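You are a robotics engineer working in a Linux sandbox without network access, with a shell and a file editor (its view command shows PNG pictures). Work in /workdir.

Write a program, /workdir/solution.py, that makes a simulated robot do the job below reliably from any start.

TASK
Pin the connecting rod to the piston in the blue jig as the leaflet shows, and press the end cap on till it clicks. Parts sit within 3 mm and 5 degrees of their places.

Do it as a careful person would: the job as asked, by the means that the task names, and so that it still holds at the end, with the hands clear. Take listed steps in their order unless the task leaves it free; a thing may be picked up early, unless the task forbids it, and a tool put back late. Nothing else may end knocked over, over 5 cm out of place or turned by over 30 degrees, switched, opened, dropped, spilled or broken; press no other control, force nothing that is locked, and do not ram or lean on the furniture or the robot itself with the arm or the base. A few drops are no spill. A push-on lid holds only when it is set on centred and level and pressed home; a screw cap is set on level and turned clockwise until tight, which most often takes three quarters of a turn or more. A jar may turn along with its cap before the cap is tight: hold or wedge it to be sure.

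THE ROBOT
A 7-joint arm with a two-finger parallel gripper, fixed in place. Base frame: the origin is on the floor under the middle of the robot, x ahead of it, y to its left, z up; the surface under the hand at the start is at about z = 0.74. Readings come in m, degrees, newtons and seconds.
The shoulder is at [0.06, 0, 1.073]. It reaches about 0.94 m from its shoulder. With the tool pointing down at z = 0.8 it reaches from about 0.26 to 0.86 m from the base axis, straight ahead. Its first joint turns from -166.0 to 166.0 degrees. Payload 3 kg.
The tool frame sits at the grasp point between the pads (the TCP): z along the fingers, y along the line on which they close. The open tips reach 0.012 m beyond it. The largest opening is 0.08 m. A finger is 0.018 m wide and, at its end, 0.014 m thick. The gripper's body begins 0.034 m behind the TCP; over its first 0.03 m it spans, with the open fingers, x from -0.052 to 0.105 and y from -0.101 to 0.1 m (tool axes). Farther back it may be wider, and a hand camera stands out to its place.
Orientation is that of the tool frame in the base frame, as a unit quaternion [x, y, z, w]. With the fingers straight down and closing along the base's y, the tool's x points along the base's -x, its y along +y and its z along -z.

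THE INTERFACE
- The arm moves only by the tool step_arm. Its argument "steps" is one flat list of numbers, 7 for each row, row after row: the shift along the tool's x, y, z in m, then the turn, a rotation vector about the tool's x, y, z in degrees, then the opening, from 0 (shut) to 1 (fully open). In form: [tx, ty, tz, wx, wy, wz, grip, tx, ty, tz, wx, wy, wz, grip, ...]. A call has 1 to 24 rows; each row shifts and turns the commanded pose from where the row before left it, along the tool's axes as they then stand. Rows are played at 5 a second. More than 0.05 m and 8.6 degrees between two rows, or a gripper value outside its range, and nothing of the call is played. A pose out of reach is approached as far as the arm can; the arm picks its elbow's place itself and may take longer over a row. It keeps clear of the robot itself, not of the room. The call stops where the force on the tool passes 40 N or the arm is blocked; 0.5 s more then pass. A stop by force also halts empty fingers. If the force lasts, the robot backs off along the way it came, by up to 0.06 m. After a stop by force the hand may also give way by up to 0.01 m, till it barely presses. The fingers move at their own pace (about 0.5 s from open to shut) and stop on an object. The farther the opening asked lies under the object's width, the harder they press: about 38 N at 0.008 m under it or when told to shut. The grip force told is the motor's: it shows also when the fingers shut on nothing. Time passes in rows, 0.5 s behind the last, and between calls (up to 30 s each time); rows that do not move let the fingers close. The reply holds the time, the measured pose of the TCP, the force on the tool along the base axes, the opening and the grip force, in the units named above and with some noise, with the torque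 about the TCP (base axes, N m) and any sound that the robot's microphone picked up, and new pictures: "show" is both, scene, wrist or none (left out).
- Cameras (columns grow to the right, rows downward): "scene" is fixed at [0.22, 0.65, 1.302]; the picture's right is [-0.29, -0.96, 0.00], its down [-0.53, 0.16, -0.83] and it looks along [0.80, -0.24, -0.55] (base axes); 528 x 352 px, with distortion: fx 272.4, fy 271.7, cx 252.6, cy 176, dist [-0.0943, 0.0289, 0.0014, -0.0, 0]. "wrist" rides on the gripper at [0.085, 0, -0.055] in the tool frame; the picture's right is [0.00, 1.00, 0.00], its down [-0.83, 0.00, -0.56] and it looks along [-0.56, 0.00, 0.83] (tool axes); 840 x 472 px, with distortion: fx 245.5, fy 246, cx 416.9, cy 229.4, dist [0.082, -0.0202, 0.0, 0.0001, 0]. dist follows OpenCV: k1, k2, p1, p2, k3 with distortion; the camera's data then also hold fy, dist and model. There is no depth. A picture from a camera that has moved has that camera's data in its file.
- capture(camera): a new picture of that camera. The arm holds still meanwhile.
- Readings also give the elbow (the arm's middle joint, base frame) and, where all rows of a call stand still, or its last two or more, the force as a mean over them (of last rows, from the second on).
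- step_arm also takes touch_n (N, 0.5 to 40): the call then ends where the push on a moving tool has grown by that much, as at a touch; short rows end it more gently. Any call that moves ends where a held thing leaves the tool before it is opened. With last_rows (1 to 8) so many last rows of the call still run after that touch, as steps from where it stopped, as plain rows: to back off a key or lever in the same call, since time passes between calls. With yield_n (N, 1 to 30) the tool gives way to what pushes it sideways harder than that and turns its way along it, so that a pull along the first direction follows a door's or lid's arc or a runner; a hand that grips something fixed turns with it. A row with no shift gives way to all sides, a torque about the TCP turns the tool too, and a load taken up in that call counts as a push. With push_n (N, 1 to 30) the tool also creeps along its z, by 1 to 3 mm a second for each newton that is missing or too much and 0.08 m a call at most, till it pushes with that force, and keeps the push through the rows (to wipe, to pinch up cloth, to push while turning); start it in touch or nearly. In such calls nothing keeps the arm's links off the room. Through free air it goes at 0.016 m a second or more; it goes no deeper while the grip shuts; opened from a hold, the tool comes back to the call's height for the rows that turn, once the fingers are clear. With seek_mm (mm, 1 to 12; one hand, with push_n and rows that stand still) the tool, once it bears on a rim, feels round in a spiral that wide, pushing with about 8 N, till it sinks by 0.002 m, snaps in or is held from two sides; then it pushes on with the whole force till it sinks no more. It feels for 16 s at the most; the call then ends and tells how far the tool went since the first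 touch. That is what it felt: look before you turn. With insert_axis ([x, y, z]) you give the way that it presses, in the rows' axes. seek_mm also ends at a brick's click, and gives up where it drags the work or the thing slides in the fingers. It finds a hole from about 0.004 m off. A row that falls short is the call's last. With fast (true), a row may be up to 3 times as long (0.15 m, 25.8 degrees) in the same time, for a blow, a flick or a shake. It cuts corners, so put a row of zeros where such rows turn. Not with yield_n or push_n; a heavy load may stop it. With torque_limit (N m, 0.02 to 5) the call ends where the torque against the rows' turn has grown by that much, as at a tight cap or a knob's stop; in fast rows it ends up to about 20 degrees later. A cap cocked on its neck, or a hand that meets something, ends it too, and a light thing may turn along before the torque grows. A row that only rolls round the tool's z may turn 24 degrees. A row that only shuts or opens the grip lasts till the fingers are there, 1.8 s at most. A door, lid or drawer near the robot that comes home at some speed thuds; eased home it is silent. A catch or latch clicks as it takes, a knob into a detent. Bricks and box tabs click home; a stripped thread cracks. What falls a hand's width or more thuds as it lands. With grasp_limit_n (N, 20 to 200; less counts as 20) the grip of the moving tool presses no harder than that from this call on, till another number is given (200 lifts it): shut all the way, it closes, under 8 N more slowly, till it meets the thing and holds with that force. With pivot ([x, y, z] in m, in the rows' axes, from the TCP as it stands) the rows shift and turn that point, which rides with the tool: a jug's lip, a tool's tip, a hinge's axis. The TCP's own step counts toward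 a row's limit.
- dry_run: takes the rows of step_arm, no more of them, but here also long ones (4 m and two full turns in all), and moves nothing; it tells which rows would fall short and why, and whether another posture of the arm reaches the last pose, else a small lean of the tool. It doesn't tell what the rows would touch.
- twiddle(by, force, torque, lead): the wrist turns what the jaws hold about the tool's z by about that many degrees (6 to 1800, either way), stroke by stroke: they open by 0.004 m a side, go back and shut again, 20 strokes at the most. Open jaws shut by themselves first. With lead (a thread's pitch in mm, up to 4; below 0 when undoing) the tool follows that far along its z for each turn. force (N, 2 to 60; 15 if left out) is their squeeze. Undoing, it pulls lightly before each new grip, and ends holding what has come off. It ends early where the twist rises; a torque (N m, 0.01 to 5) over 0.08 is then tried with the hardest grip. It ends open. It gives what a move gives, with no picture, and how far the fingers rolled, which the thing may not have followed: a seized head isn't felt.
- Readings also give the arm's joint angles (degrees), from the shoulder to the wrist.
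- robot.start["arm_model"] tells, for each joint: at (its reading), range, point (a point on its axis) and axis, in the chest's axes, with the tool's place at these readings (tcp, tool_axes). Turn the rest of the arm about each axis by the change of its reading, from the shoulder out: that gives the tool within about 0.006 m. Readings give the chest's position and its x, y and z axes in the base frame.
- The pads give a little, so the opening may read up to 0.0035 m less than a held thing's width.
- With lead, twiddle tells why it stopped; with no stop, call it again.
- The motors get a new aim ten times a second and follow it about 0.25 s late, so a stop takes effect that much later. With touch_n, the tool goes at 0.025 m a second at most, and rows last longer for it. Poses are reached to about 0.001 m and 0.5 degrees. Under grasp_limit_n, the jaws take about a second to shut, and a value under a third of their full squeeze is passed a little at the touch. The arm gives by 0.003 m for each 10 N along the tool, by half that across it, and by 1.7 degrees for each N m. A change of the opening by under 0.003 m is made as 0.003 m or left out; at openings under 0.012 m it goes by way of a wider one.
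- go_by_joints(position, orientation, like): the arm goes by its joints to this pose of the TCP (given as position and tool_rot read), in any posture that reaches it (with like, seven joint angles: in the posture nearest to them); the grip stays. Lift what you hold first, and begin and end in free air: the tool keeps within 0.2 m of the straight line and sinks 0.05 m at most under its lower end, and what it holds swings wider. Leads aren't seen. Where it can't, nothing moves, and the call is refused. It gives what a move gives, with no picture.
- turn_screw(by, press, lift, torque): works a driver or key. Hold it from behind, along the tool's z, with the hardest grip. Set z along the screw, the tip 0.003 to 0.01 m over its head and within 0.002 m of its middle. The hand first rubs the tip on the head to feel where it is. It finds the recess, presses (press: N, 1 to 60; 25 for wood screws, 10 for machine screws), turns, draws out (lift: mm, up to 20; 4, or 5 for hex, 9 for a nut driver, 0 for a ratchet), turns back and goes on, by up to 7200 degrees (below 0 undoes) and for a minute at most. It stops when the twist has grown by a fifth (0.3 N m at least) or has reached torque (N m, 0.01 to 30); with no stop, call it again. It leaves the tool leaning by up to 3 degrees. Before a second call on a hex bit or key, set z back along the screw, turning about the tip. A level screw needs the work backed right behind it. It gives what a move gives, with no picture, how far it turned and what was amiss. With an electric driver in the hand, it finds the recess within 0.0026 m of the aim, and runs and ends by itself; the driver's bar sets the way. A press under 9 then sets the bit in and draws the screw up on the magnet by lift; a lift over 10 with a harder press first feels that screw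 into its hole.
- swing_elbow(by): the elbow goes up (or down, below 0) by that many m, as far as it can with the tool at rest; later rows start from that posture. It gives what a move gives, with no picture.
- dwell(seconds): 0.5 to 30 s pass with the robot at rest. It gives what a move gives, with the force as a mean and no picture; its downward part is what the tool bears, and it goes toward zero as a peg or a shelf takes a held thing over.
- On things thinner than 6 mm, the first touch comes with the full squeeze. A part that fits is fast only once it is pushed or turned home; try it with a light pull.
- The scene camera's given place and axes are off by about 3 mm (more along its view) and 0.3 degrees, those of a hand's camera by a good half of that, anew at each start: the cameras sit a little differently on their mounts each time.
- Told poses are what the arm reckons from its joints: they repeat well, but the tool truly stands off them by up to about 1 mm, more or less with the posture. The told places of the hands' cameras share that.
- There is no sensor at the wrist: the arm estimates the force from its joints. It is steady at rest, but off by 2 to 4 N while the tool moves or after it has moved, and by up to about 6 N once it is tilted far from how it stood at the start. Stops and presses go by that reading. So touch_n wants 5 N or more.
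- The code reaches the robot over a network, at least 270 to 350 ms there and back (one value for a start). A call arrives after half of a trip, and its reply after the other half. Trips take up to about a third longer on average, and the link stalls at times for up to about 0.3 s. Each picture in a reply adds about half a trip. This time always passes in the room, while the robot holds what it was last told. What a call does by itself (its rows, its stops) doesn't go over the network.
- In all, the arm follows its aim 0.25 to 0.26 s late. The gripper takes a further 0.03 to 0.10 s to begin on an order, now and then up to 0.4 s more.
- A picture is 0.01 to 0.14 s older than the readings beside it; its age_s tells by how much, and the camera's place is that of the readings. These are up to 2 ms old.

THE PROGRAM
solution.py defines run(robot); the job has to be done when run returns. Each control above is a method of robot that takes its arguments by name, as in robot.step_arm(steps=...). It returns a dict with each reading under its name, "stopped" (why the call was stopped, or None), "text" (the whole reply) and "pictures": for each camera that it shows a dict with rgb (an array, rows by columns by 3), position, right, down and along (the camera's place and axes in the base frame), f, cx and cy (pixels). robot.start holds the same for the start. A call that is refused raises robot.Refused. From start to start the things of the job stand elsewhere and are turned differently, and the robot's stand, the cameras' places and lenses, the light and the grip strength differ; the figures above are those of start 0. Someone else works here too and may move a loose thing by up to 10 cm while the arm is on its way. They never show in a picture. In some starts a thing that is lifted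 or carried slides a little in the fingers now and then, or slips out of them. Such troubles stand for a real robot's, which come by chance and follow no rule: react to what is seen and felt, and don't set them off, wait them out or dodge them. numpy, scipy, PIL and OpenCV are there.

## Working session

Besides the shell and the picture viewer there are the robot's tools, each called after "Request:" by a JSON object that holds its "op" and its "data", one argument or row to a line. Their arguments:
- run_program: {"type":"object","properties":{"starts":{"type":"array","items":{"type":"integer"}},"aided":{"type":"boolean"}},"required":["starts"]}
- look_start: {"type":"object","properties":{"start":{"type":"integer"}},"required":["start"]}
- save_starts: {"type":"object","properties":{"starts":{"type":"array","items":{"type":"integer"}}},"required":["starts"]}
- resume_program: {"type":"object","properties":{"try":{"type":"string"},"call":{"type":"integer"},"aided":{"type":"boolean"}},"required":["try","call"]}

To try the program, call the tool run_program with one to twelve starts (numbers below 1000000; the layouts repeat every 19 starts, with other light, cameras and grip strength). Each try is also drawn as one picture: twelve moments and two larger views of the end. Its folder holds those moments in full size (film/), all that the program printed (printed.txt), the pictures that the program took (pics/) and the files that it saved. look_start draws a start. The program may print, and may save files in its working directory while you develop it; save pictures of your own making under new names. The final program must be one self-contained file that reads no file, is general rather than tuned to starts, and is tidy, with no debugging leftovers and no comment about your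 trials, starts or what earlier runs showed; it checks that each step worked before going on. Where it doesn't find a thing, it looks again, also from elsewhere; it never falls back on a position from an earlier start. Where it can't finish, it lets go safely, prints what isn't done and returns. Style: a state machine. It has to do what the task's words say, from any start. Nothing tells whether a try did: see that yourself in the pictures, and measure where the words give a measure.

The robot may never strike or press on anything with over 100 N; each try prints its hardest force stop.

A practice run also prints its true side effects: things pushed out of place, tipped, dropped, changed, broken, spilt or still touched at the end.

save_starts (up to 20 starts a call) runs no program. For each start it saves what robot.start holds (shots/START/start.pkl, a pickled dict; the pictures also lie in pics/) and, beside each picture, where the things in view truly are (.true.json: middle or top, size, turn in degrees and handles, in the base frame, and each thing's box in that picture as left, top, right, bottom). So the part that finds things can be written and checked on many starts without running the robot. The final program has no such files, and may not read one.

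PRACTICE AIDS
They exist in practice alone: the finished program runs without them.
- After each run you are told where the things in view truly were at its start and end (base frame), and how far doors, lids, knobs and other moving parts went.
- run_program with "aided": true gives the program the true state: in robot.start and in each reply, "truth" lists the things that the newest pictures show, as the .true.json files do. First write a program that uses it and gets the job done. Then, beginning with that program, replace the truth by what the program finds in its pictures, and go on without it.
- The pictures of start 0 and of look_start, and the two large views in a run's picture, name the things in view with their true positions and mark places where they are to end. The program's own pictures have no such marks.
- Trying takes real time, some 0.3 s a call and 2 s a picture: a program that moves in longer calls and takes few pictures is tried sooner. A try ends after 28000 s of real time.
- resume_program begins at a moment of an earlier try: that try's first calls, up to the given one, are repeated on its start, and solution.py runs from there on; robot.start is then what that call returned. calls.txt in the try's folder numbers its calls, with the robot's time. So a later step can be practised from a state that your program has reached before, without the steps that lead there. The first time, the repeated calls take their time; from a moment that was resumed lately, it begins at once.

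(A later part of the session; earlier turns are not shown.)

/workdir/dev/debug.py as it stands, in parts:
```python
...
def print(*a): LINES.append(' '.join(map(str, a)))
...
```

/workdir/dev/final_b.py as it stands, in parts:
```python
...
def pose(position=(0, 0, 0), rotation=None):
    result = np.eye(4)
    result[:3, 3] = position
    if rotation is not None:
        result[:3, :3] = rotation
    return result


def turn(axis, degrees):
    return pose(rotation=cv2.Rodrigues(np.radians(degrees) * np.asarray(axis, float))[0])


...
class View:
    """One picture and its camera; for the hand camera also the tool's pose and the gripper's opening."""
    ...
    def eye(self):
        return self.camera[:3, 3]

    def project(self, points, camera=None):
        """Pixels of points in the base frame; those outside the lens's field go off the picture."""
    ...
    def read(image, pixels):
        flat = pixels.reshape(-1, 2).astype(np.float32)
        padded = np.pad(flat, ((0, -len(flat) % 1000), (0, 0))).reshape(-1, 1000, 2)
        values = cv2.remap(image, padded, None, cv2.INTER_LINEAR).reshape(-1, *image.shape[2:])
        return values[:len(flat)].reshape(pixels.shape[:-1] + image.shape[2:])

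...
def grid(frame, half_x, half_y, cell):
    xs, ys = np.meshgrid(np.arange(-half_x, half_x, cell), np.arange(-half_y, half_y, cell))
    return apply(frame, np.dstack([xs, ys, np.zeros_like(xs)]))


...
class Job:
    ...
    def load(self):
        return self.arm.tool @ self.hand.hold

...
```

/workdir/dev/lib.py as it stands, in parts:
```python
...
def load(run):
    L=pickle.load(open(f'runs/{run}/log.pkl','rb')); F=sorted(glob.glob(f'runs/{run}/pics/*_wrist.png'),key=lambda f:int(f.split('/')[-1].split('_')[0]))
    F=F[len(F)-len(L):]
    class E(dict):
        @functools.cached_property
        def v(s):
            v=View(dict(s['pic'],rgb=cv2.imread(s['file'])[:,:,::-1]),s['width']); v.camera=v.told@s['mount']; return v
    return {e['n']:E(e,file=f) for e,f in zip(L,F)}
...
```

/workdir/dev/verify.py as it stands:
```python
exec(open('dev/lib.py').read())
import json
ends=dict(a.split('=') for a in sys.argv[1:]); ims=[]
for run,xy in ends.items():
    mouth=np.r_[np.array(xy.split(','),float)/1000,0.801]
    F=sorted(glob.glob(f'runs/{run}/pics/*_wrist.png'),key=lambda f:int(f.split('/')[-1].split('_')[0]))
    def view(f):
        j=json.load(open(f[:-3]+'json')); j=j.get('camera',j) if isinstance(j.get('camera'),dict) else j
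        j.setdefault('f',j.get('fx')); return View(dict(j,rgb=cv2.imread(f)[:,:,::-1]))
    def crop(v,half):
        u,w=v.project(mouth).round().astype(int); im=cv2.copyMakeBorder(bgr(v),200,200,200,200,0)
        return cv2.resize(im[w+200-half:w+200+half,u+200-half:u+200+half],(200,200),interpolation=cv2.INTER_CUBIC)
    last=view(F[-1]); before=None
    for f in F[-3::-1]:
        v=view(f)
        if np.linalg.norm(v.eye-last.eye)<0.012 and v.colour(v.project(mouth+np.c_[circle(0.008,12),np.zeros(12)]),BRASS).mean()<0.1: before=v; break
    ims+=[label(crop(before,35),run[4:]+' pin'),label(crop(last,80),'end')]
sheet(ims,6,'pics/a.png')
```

Request:
{"op": "run_program", "data": {
  "starts": [450123,567891,678912,789123,891234,912345]
}}

```text
start 450123: the program ran to its end; ended at 366 s after 184 calls; force stops 0; side effects: none; picture: runs/051_start450123/film.png
truly, at the start (base frame, m): piston middle [0.484, 0.171, 0.765], turned 144.0 degrees; connecting rod middle [0.715, 0.204, 0.748], turned -37.0 degrees; piston pin middle [0.485, -0.057, 0.758], turned -61.0 degrees; end cap middle [0.787, -0.083, 0.745], turned 90.0 degrees
truly, at the end (base frame, m): piston middle [0.586, 0.185, 0.78], turned -90.0 degrees; connecting rod middle [0.585, 0.132, 0.779], turned -91.0 degrees; end cap middle [0.586, 0.18, 0.802], turned 116.0 degrees; leaflet middle [0.894, 0.193, 0.873], turned -92.0 degrees
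set_cap: a move was cut short (stopped in row 10: the held thing left the tool; the commanded pose is now the measured one)
Done: the rod is pinned to the piston and the end cap is home.

start 567891: the program ran to its end; ended at 588 s after 274 calls; force stops 0; side effects: none; picture: runs/051_start567891/film.png
truly, at the start (base frame, m): piston middle [0.784, 0.013, 0.765], turned -116.0 degrees; connecting rod middle [0.721, 0.332, 0.748], turned 179.0 degrees; piston pin middle [0.725, 0.266, 0.758], turned -45.0 degrees; end cap middle [0.574, 0.256, 0.745], turned 92.0 degrees
truly, at the end (base frame, m): piston middle [0.635, 0.235, 0.78], turned -90.0 degrees; connecting rod middle [0.635, 0.182, 0.779], turned -90.0 degrees; end cap middle [0.635, 0.23, 0.802], turned 18.0 degrees; leaflet middle [0.906, 0.285, 0.873], turned -90.0 degrees
Done: the rod is pinned to the piston and the end cap is home.

start 678912: the program ran to its end; ended at 301 s after 155 calls; force stops 0; side effects: none; picture: runs/051_start678912/film.png
truly, at the start (base frame, m): piston middle [0.432, 0.192, 0.765], turned 61.0 degrees; connecting rod middle [0.436, 0.113, 0.748], turned -8.0 degrees; piston pin middle [0.681, 0.102, 0.758], turned -16.0 degrees; end cap middle [0.674, -0.165, 0.745], turned -61.0 degrees
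truly, at the end (base frame, m): piston middle [0.585, 0.085, 0.78], turned -90.0 degrees; connecting rod middle [0.585, 0.031, 0.779], turned -90.0 degrees; end cap middle [0.585, 0.079, 0.803], turned -30.0 degrees; leaflet middle [0.921, 0.023, 0.873], turned -93.0 degrees
Done: the rod is pinned to the piston and the end cap is home.

start 789123: the program ran to its end; ended at 434 s after 205 calls; force stops 0; side effects: none; picture: runs/051_start789123/film.png
truly, at the start (base frame, m): piston middle [0.595, 0.358, 0.765], turned 179.0 degrees; connecting rod middle [0.795, 0.187, 0.748], turned 155.0 degrees; piston pin middle [0.532, 0.061, 0.758], turned -158.0 degrees; end cap middle [0.647, -0.191, 0.745], turned -25.0 degrees
truly, at the end (base frame, m): piston middle [0.686, 0.135, 0.78], turned -90.0 degrees; connecting rod middle [0.685, 0.082, 0.779], turned -90.0 degrees; end cap middle [0.686, 0.13, 0.802], turned 6.0 degrees; leaflet middle [1.002, 0.083, 0.873], turned -92.0 degrees
lay_piston: a move was cut short (stopped in row 8: the held thing left the tool; the commanded pose is now the measured one)
lift: a move was cut short (stopped in row 4: the held thing left the tool; the commanded pose is now the measured one)
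Done: the rod is pinned to the piston and the end cap is home.

start 891234: the program ran to its end; ended at 347 s after 158 calls; force stops 0; side effects: none; picture: runs/051_start891234/film.png
truly, at the start (base frame, m): piston middle [0.036, 0.62, 0.771], turned 81.0 degrees; connecting rod middle [0.201, 0.773, 0.748], turned 60.0 degrees; piston pin middle [0.072, 0.766, 0.758], turned -62.0 degrees; end cap middle [0.136, 0.563, 0.745], turned -89.0 degrees
truly, at the end (base frame, m): piston middle [-0.035, 0.685, 0.78], turned 0.0 degrees; connecting rod middle [0.018, 0.685, 0.779], turned 0.0 degrees; end cap middle [-0.03, 0.685, 0.802], turned -74.0 degrees; leaflet middle [0.07, 0.961, 0.873], turned 0.0 degrees
Done: the rod is pinned to the piston and the end cap is home.

start 912345: the program ran to its end; ended at 503 s after 228 calls; force stops 0; side effects: none; picture: runs/051_start912345/film.png
truly, at the start (base frame, m): piston middle [0.781, 0.231, 0.765], turned 43.0 degrees; connecting rod middle [0.735, -0.081, 0.748], turned 35.0 degrees; piston pin middle [0.507, 0.232, 0.758], turned -16.0 degrees; end cap middle [0.52, -0.054, 0.745], turned -79.0 degrees
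truly, at the end (base frame, m): piston middle [0.636, 0.185, 0.78], turned -90.0 degrees; connecting rod middle [0.635, 0.132, 0.779], turned -91.0 degrees; end cap middle [0.636, 0.18, 0.802], turned -48.0 degrees; leaflet middle [0.947, 0.119, 0.873], turned -94.0 degrees
lift: a move was cut short (stopped in row 5: the held thing left the tool; the commanded pose is now the measured one)
lift: a move was cut short (stopped in row 5: the held thing left the tool; the commanded pose is now the measured one)
Done: the rod is pinned to the piston and the end cap is home.
```

Request:
{"op": "run_program", "data": {
  "starts": [1201,1302,1403,1504,1605,1706]
}}

```text
start 1201: the program ran to its end; ended at 347 s after 189 calls; force stops 0; side effects: none; picture: runs/052_start1201/film.png
truly, at the start (base frame, m): piston middle [0.432, 0.192, 0.765], turned 61.0 degrees; connecting rod middle [0.436, 0.113, 0.748], turned -8.0 degrees; piston pin middle [0.681, 0.102, 0.758], turned -16.0 degrees; end cap middle [0.674, -0.166, 0.745], turned -61.0 degrees
truly, at the end (base frame, m): piston middle [0.586, 0.085, 0.78], turned -90.0 degrees; connecting rod middle [0.585, 0.032, 0.779], turned -91.0 degrees; end cap middle [0.586, 0.08, 0.802], turned -25.0 degrees; leaflet middle [0.921, 0.023, 0.873], turned -93.0 degrees
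lift: a move was cut short (stopped in row 5: the held thing left the tool; the commanded pose is now the measured one)
Done: the rod is pinned to the piston and the end cap is home.

start 1302: the program ran to its end; ended at 612 s after 309 calls; force stops 0; side effects: none; picture: runs/052_start1302/film.png
truly, at the start (base frame, m): piston middle [0.022, 0.792, 0.767], turned 75.0 degrees; connecting rod middle [0.114, 0.75, 0.748], turned 51.0 degrees; piston pin middle [0.269, 0.695, 0.758], turned -98.0 degrees; end cap middle [0.407, 0.447, 0.745], turned -44.0 degrees
truly, at the end (base frame, m): piston middle [0.215, 0.635, 0.78], turned 0.0 degrees; connecting rod middle [0.268, 0.635, 0.779], turned 0.0 degrees; end cap middle [0.22, 0.635, 0.802], turned 116.0 degrees; leaflet middle [0.162, 0.968, 0.873], turned 0.0 degrees
lay_piston: a move was cut short (stopped in row 5: the held thing left the tool; the commanded pose is now the measured one)
set_cap: a move was cut short (stopped in row 8: the held thing left the tool; the commanded pose is now the measured one)
set_aside: a move was cut short (stopped in row 15: the held thing left the tool; the commanded pose is now the measured one)
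Done: the rod is pinned to the piston and the end cap is home.

start 1403: the program ran to its end; ended at 310 s after 153 calls; force stops 0; side effects: none; picture: runs/052_start1403/film.png
truly, at the start (base frame, m): piston middle [0.487, 0.211, 0.765], turned -136.0 degrees; connecting rod middle [0.711, 0.193, 0.748], turned -151.0 degrees; piston pin middle [0.638, -0.055, 0.758], turned 59.0 degrees; end cap middle [0.68, 0.048, 0.745], turned 21.0 degrees
truly, at the end (base frame, m): piston middle [0.585, 0.185, 0.78], turned -90.0 degrees; connecting rod middle [0.585, 0.132, 0.779], turned -90.0 degrees; end cap middle [0.585, 0.18, 0.802], turned 6.0 degrees; leaflet middle [0.904, 0.199, 0.873], turned -93.0 degrees
Done: the rod is pinned to the piston and the end cap is home.

start 1504: the program ran to its end; ended at 418 s after 212 calls; force stops 0; side effects: none; picture: runs/052_start1504/film.png
truly, at the start (base frame, m): piston middle [0.781, 0.231, 0.765], turned 43.0 degrees; connecting rod middle [0.735, -0.081, 0.748], turned 35.0 degrees; piston pin middle [0.507, 0.232, 0.758], turned -16.0 degrees; end cap middle [0.52, -0.054, 0.745], turned -79.0 degrees
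truly, at the end (base frame, m): piston middle [0.636, 0.185, 0.78], turned -90.0 degrees; connecting rod middle [0.635, 0.132, 0.779], turned -90.0 degrees; end cap middle [0.636, 0.18, 0.803], turned -66.0 degrees; leaflet middle [0.947, 0.119, 0.873], turned -94.0 degrees
lay_rod: a move was cut short (stopped in row 10: the held thing left the tool; the commanded pose is now the measured one)
pick: the fingers did not close on the cap
Done: the rod is pinned to the piston and the end cap is home.

start 1605: the program ran to its end; ended at 334 s after 170 calls; force stops 0; side effects: none; picture: runs/052_start1605/film.png
truly, at the start (base frame, m): piston middle [0.53, 0.153, 0.765], turned 68.0 degrees; connecting rod middle [0.741, 0.039, 0.748], turned -175.0 degrees; piston pin middle [0.754, 0.12, 0.758], turned 16.0 degrees; end cap middle [0.831, 0.306, 0.745], turned -117.0 degrees
truly, at the end (base frame, m): piston middle [0.635, 0.235, 0.78], turned -90.0 degrees; connecting rod middle [0.635, 0.182, 0.779], turned -90.0 degrees; end cap middle [0.635, 0.23, 0.802], turned 139.0 degrees; leaflet middle [0.969, 0.235, 0.873], turned -91.0 degrees
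Done: the rod is pinned to the piston and the end cap is home.

start 1706: the program ran to its end; ended at 299 s after 154 calls; force stops 0; side effects: none; picture: runs/052_start1706/film.png
truly, at the start (base frame, m): piston middle [0.595, 0.357, 0.765], turned 179.0 degrees; connecting rod middle [0.795, 0.187, 0.748], turned 155.0 degrees; piston pin middle [0.532, 0.061, 0.758], turned -158.0 degrees; end cap middle [0.647, -0.191, 0.745], turned -25.0 degrees
truly, at the end (base frame, m): piston middle [0.686, 0.135, 0.78], turned -90.0 degrees; connecting rod middle [0.685, 0.082, 0.779], turned -90.0 degrees; end cap middle [0.686, 0.13, 0.802], turned 6.0 degrees; leaflet middle [1.002, 0.083, 0.873], turned -92.0 degrees
Done: the rod is pinned to the piston and the end cap is home.
```

```bash
cd /workdir && python dev/verify.py 050_start218=635,230 050_start7331=586,180 050_start90417=686,130 050_start123457=636,180 050_start246810=636,230 050_start333331=635,180 051_start450123=586,180 051_start567891=635,230 051_start678912=585,79 051_start789123=686,130 051_start891234=-30,685 051_start912345=636,180 052_start1201=586,80 052_start1302=220,635 052_start1403=585,180 052_start1504=636,180 052_start1605=635,230 052_start1706=686,130; for r in runs/04[7-9]_* runs/05[0-2]_*; do echo "$r $(grep -c 'held thing left' $r/printed.txt) $(grep -v 'held thing left\|^Done' $r/printed.txt | tr '\n' '|') $(cmp -s $r/solution.py solution.py && echo same)"; done
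```

```text
runs/047_start200 2 set_aside: there is no free way| same
runs/047_start201 1  same
runs/047_start202 8 lay_rod: the rod sits too badly in the fingers| same
runs/047_start203 6  same
runs/047_start204 0  same
runs/047_start205 0  same
runs/048_start206 0  same
runs/048_start207 0  same
runs/048_start208 0  same
runs/048_start209 0  same
runs/048_start210 2  same
runs/048_start211 0  same
runs/049_start212 0  same
runs/049_start213 0  same
runs/049_start214 0  same
runs/049_start215 0  same
runs/049_start216 0  same
runs/049_start217 0  same
runs/050_start123457 1  same
runs/050_start218 2  same
runs/050_start246810 3  same
runs/050_start333331 0  same
runs/050_start7331 0  same
runs/050_start90417 5  same
runs/051_start450123 1  same
runs/051_start567891 0  same
runs/051_start678912 0  same
runs/051_start789123 2  same
runs/051_start891234 0  same
runs/051_start912345 2  same
runs/052_start1201 1  same
runs/052_start1302 3  same
runs/052_start1403 0  same
runs/052_start1504 1 pick: the fingers did not close on the cap| same
runs/052_start1605 0  same
runs/052_start1706 0  same
```

View /workdir/pics/a.png

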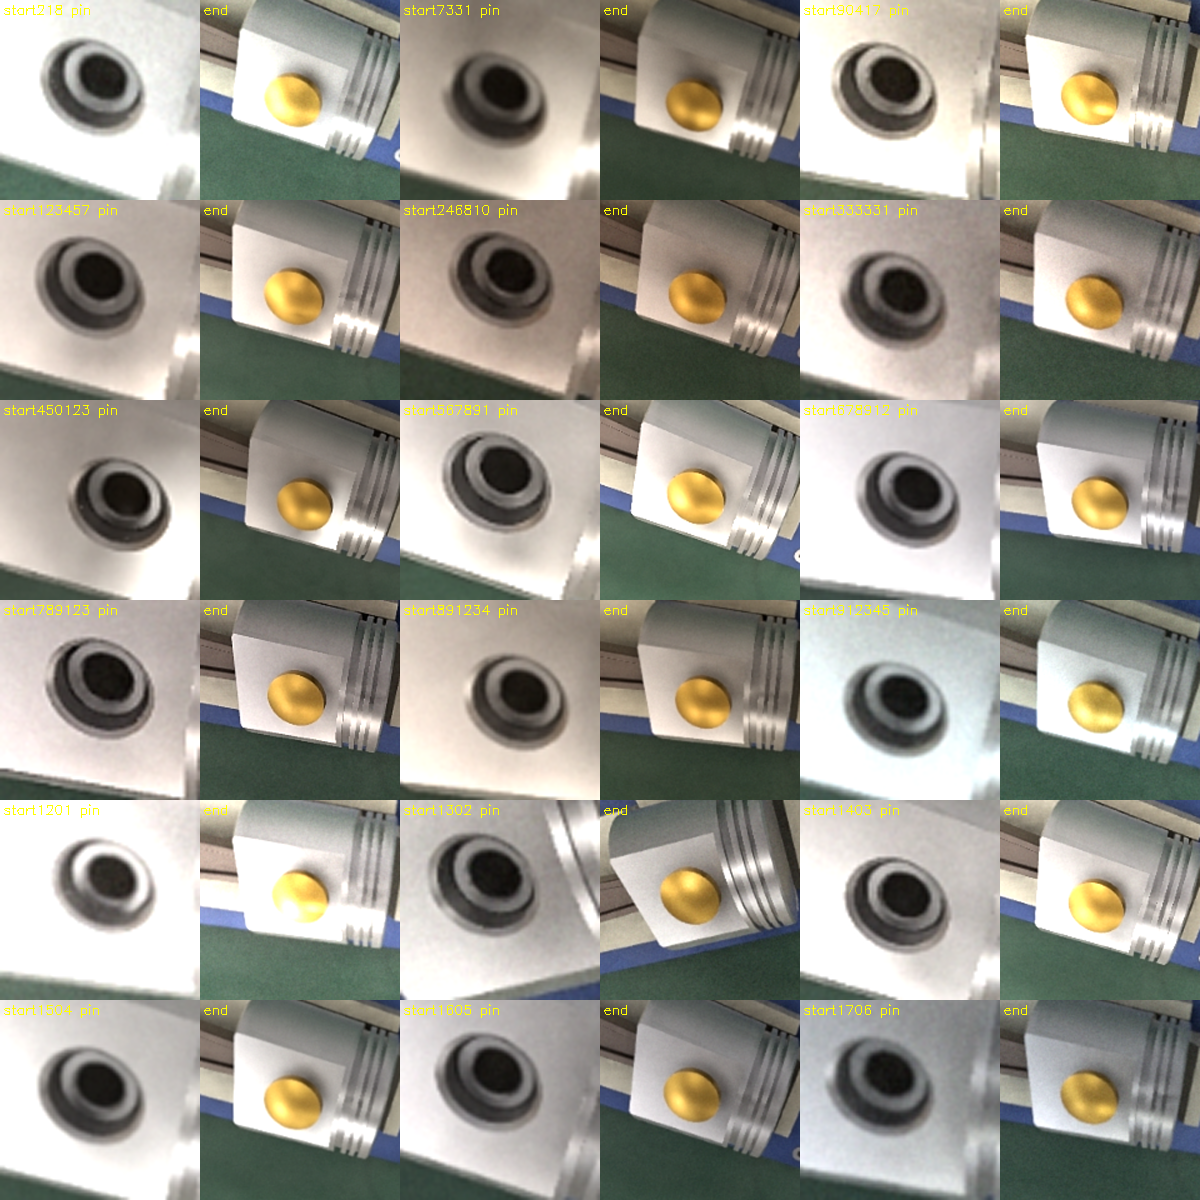

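Request:
{"op": "save_starts", "data": {
  "starts": [567891]
}}

```text
shots/567891: start.pkl, pics/000_scene.true.json, pics/000_wrist.true.json
```

View /workdir/runs/051_start567891/film.png

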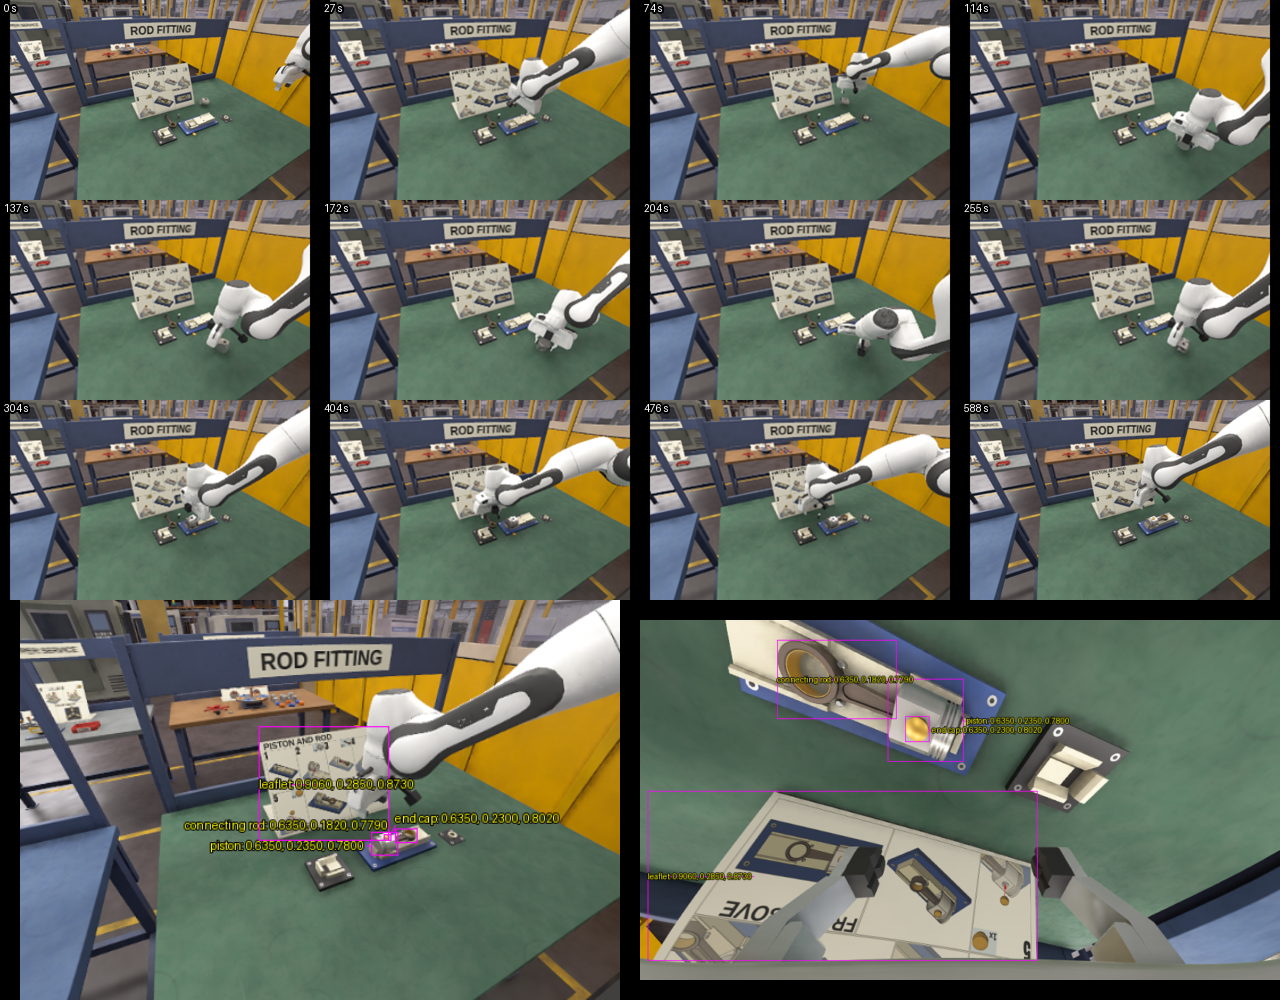

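```bash
cd /workdir && python - <<'E'
import json,glob
for f in glob.glob('shots/567891/pics/*.true.json'):
    d=json.load(open(f)); d=d if isinstance(d,list) else d.get('things',d)
    print(f,[t for t in d if 'leaflet' in str(t)])
E
cmp solution.py dev/final_b.py && echo "final on disk"; wc -l solution.py; grep -n "open(\|pickle\|truth\|import \|#" solution.py | cut -c1-140; python -m pyflakes solution.py 2>&1 | head
```

```text
shots/567891/pics/000_wrist.true.json []
shots/567891/pics/000_scene.true.json []
final on disk
1891 solution.py
7:import collections
8:import copy
9:import functools
10:import itertools
12:import cv2
13:import numpy as np
14:from scipy.spatial import ConvexHull
15:from scipy.spatial.transform import Rotation
21:# ---------------------------------------------------------------- geometry
206:# ---------------------------------------------------------------- the things, in mm
279:# ---------------------------------------------------------------- pictures
510:# ---------------------------------------------------------------- finding things
746:        # A cap on its head has an upright cap's outline and the stem's edges besides.
851:# ---------------------------------------------------------------- moving
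1153:# ---------------------------------------------------------------- choosing grips
1405:# ---------------------------------------------------------------- the job
1459:    # ---- getting to know the bench
1530:    # ---- taking a part
1649:    # ---- handling what the hand holds
1728:    # ---- the steps of the leaflet
1793:    # ---- checking the steps; a failed check falls back on the one before
1860:    # ---- when something has gone wrong, and at the end
python3.13: No module named pyflakes
```

```bash
cd /workdir && cat > dev/x.py <<'E'
exec(open('dev/lib.py').read()); import json
for run in ('051_start567891','048_start209','050_start246810'):
    F=sorted(glob.glob(f'runs/{run}/pics/*_wrist.png'),key=lambda f:int(f.split('/')[-1].split('_')[0]))
    J=[json.load(open(f[:-3]+'json')) for f in F]
    same=[i for i,j in enumerate(J) if np.linalg.norm(np.subtract(j['position'],J[-1]['position']))<0.002]
    V=[View(dict(J[i],f=J[i].get('f',J[i].get('fx')),rgb=cv2.imread(F[i])[:,:,::-1])) for i in same]
    g=grid(pose((0.845,0.27,0.80))@turn(Y,-63),0.045,0.09,0.0005)
    n=grid(pose((0.635,0.41,0.755)),0.06,0.06,0.0005)
    warp=lambda v,p: np.float32(v.read(v.light,v.project(p)))
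    def shift(a,b):
        m=np.eye(2,3,dtype=np.float32); cv2.findTransformECC(a,b,m,cv2.MOTION_TRANSLATION,(3,100,1e-6),None,3); return (m[:,2]*0.5).round(2)
    print(run)
    for i,v in zip(same,V): print('  ',F[i][-13:-10],'leaflet mm',shift(warp(V[0],g),warp(v,g)),'nest mm',shift(warp(V[0],n),warp(v,n)))
E
python dev/x.py
```

```text
051_start567891
   062 leaflet mm [-0. -0.] nest mm [-0. -0.]
   172 leaflet mm [0.81 0.74] nest mm [ 0.02 -0.24]
   202 leaflet mm [0.36 0.46] nest mm [-0.02 -0.33]
   244 leaflet mm [0.88 0.95] nest mm [-0.2  -0.43]
   273 leaflet mm [0.18 0.54] nest mm [-0.15 -0.47]
   302 leaflet mm [0.87 1.03] nest mm [-0.02 -0.01]
   311 leaflet mm [0.02 0.48] nest mm [-0.08 -0.32]
048_start209
   062 leaflet mm [-0. -0.] nest mm [0. 0.]
   098 leaflet mm [-1.2  -0.68] nest mm [0.03 0.16]
   135 leaflet mm [-1.2  -0.23] nest mm [-0.07  0.08]
   171 leaflet mm [-1.41 -0.36] nest mm [-0.05  0.19]
   211 leaflet mm [-0.95 -0.45] nest mm [0.08 0.13]
   243 leaflet mm [-0.56 -0.21] nest mm [-0.29 -0.09]
   273 leaflet mm [-0.81 -0.32] nest mm [-0.24 -0.13]
   283 leaflet mm [-1.38 -0.28] nest mm [-0.35  0.05]
050_start246810
   058 leaflet mm [0. 0.] nest mm [0. 0.]
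   096 leaflet mm [0.76 0.78] nest mm [-0.11 -0.26]
   133 leaflet mm [0.96 0.89] nest mm [ 0.01 -0.37]
   162 leaflet mm [0.44 0.53] nest mm [-0.26 -0.22]
   166 leaflet mm [0.68 0.48] nest mm [-0.14 -0.44]
   188 leaflet mm [-0.    0.16] nest mm [-0.2  -0.15]
   192 leaflet mm [0.45 0.23] nest mm [ 0.03 -0.18]
   229 leaflet mm [0.1  0.28] nest mm [-0.11 -0.27]
   257 leaflet mm [ 0.39 -0.09] nest mm [-0.15 -0.77]
   286 leaflet mm [0.97 1.01] nest mm [0.09 0.11]
   296 leaflet mm [0.09 0.33] nest mm [-0.06 -0.39]
```

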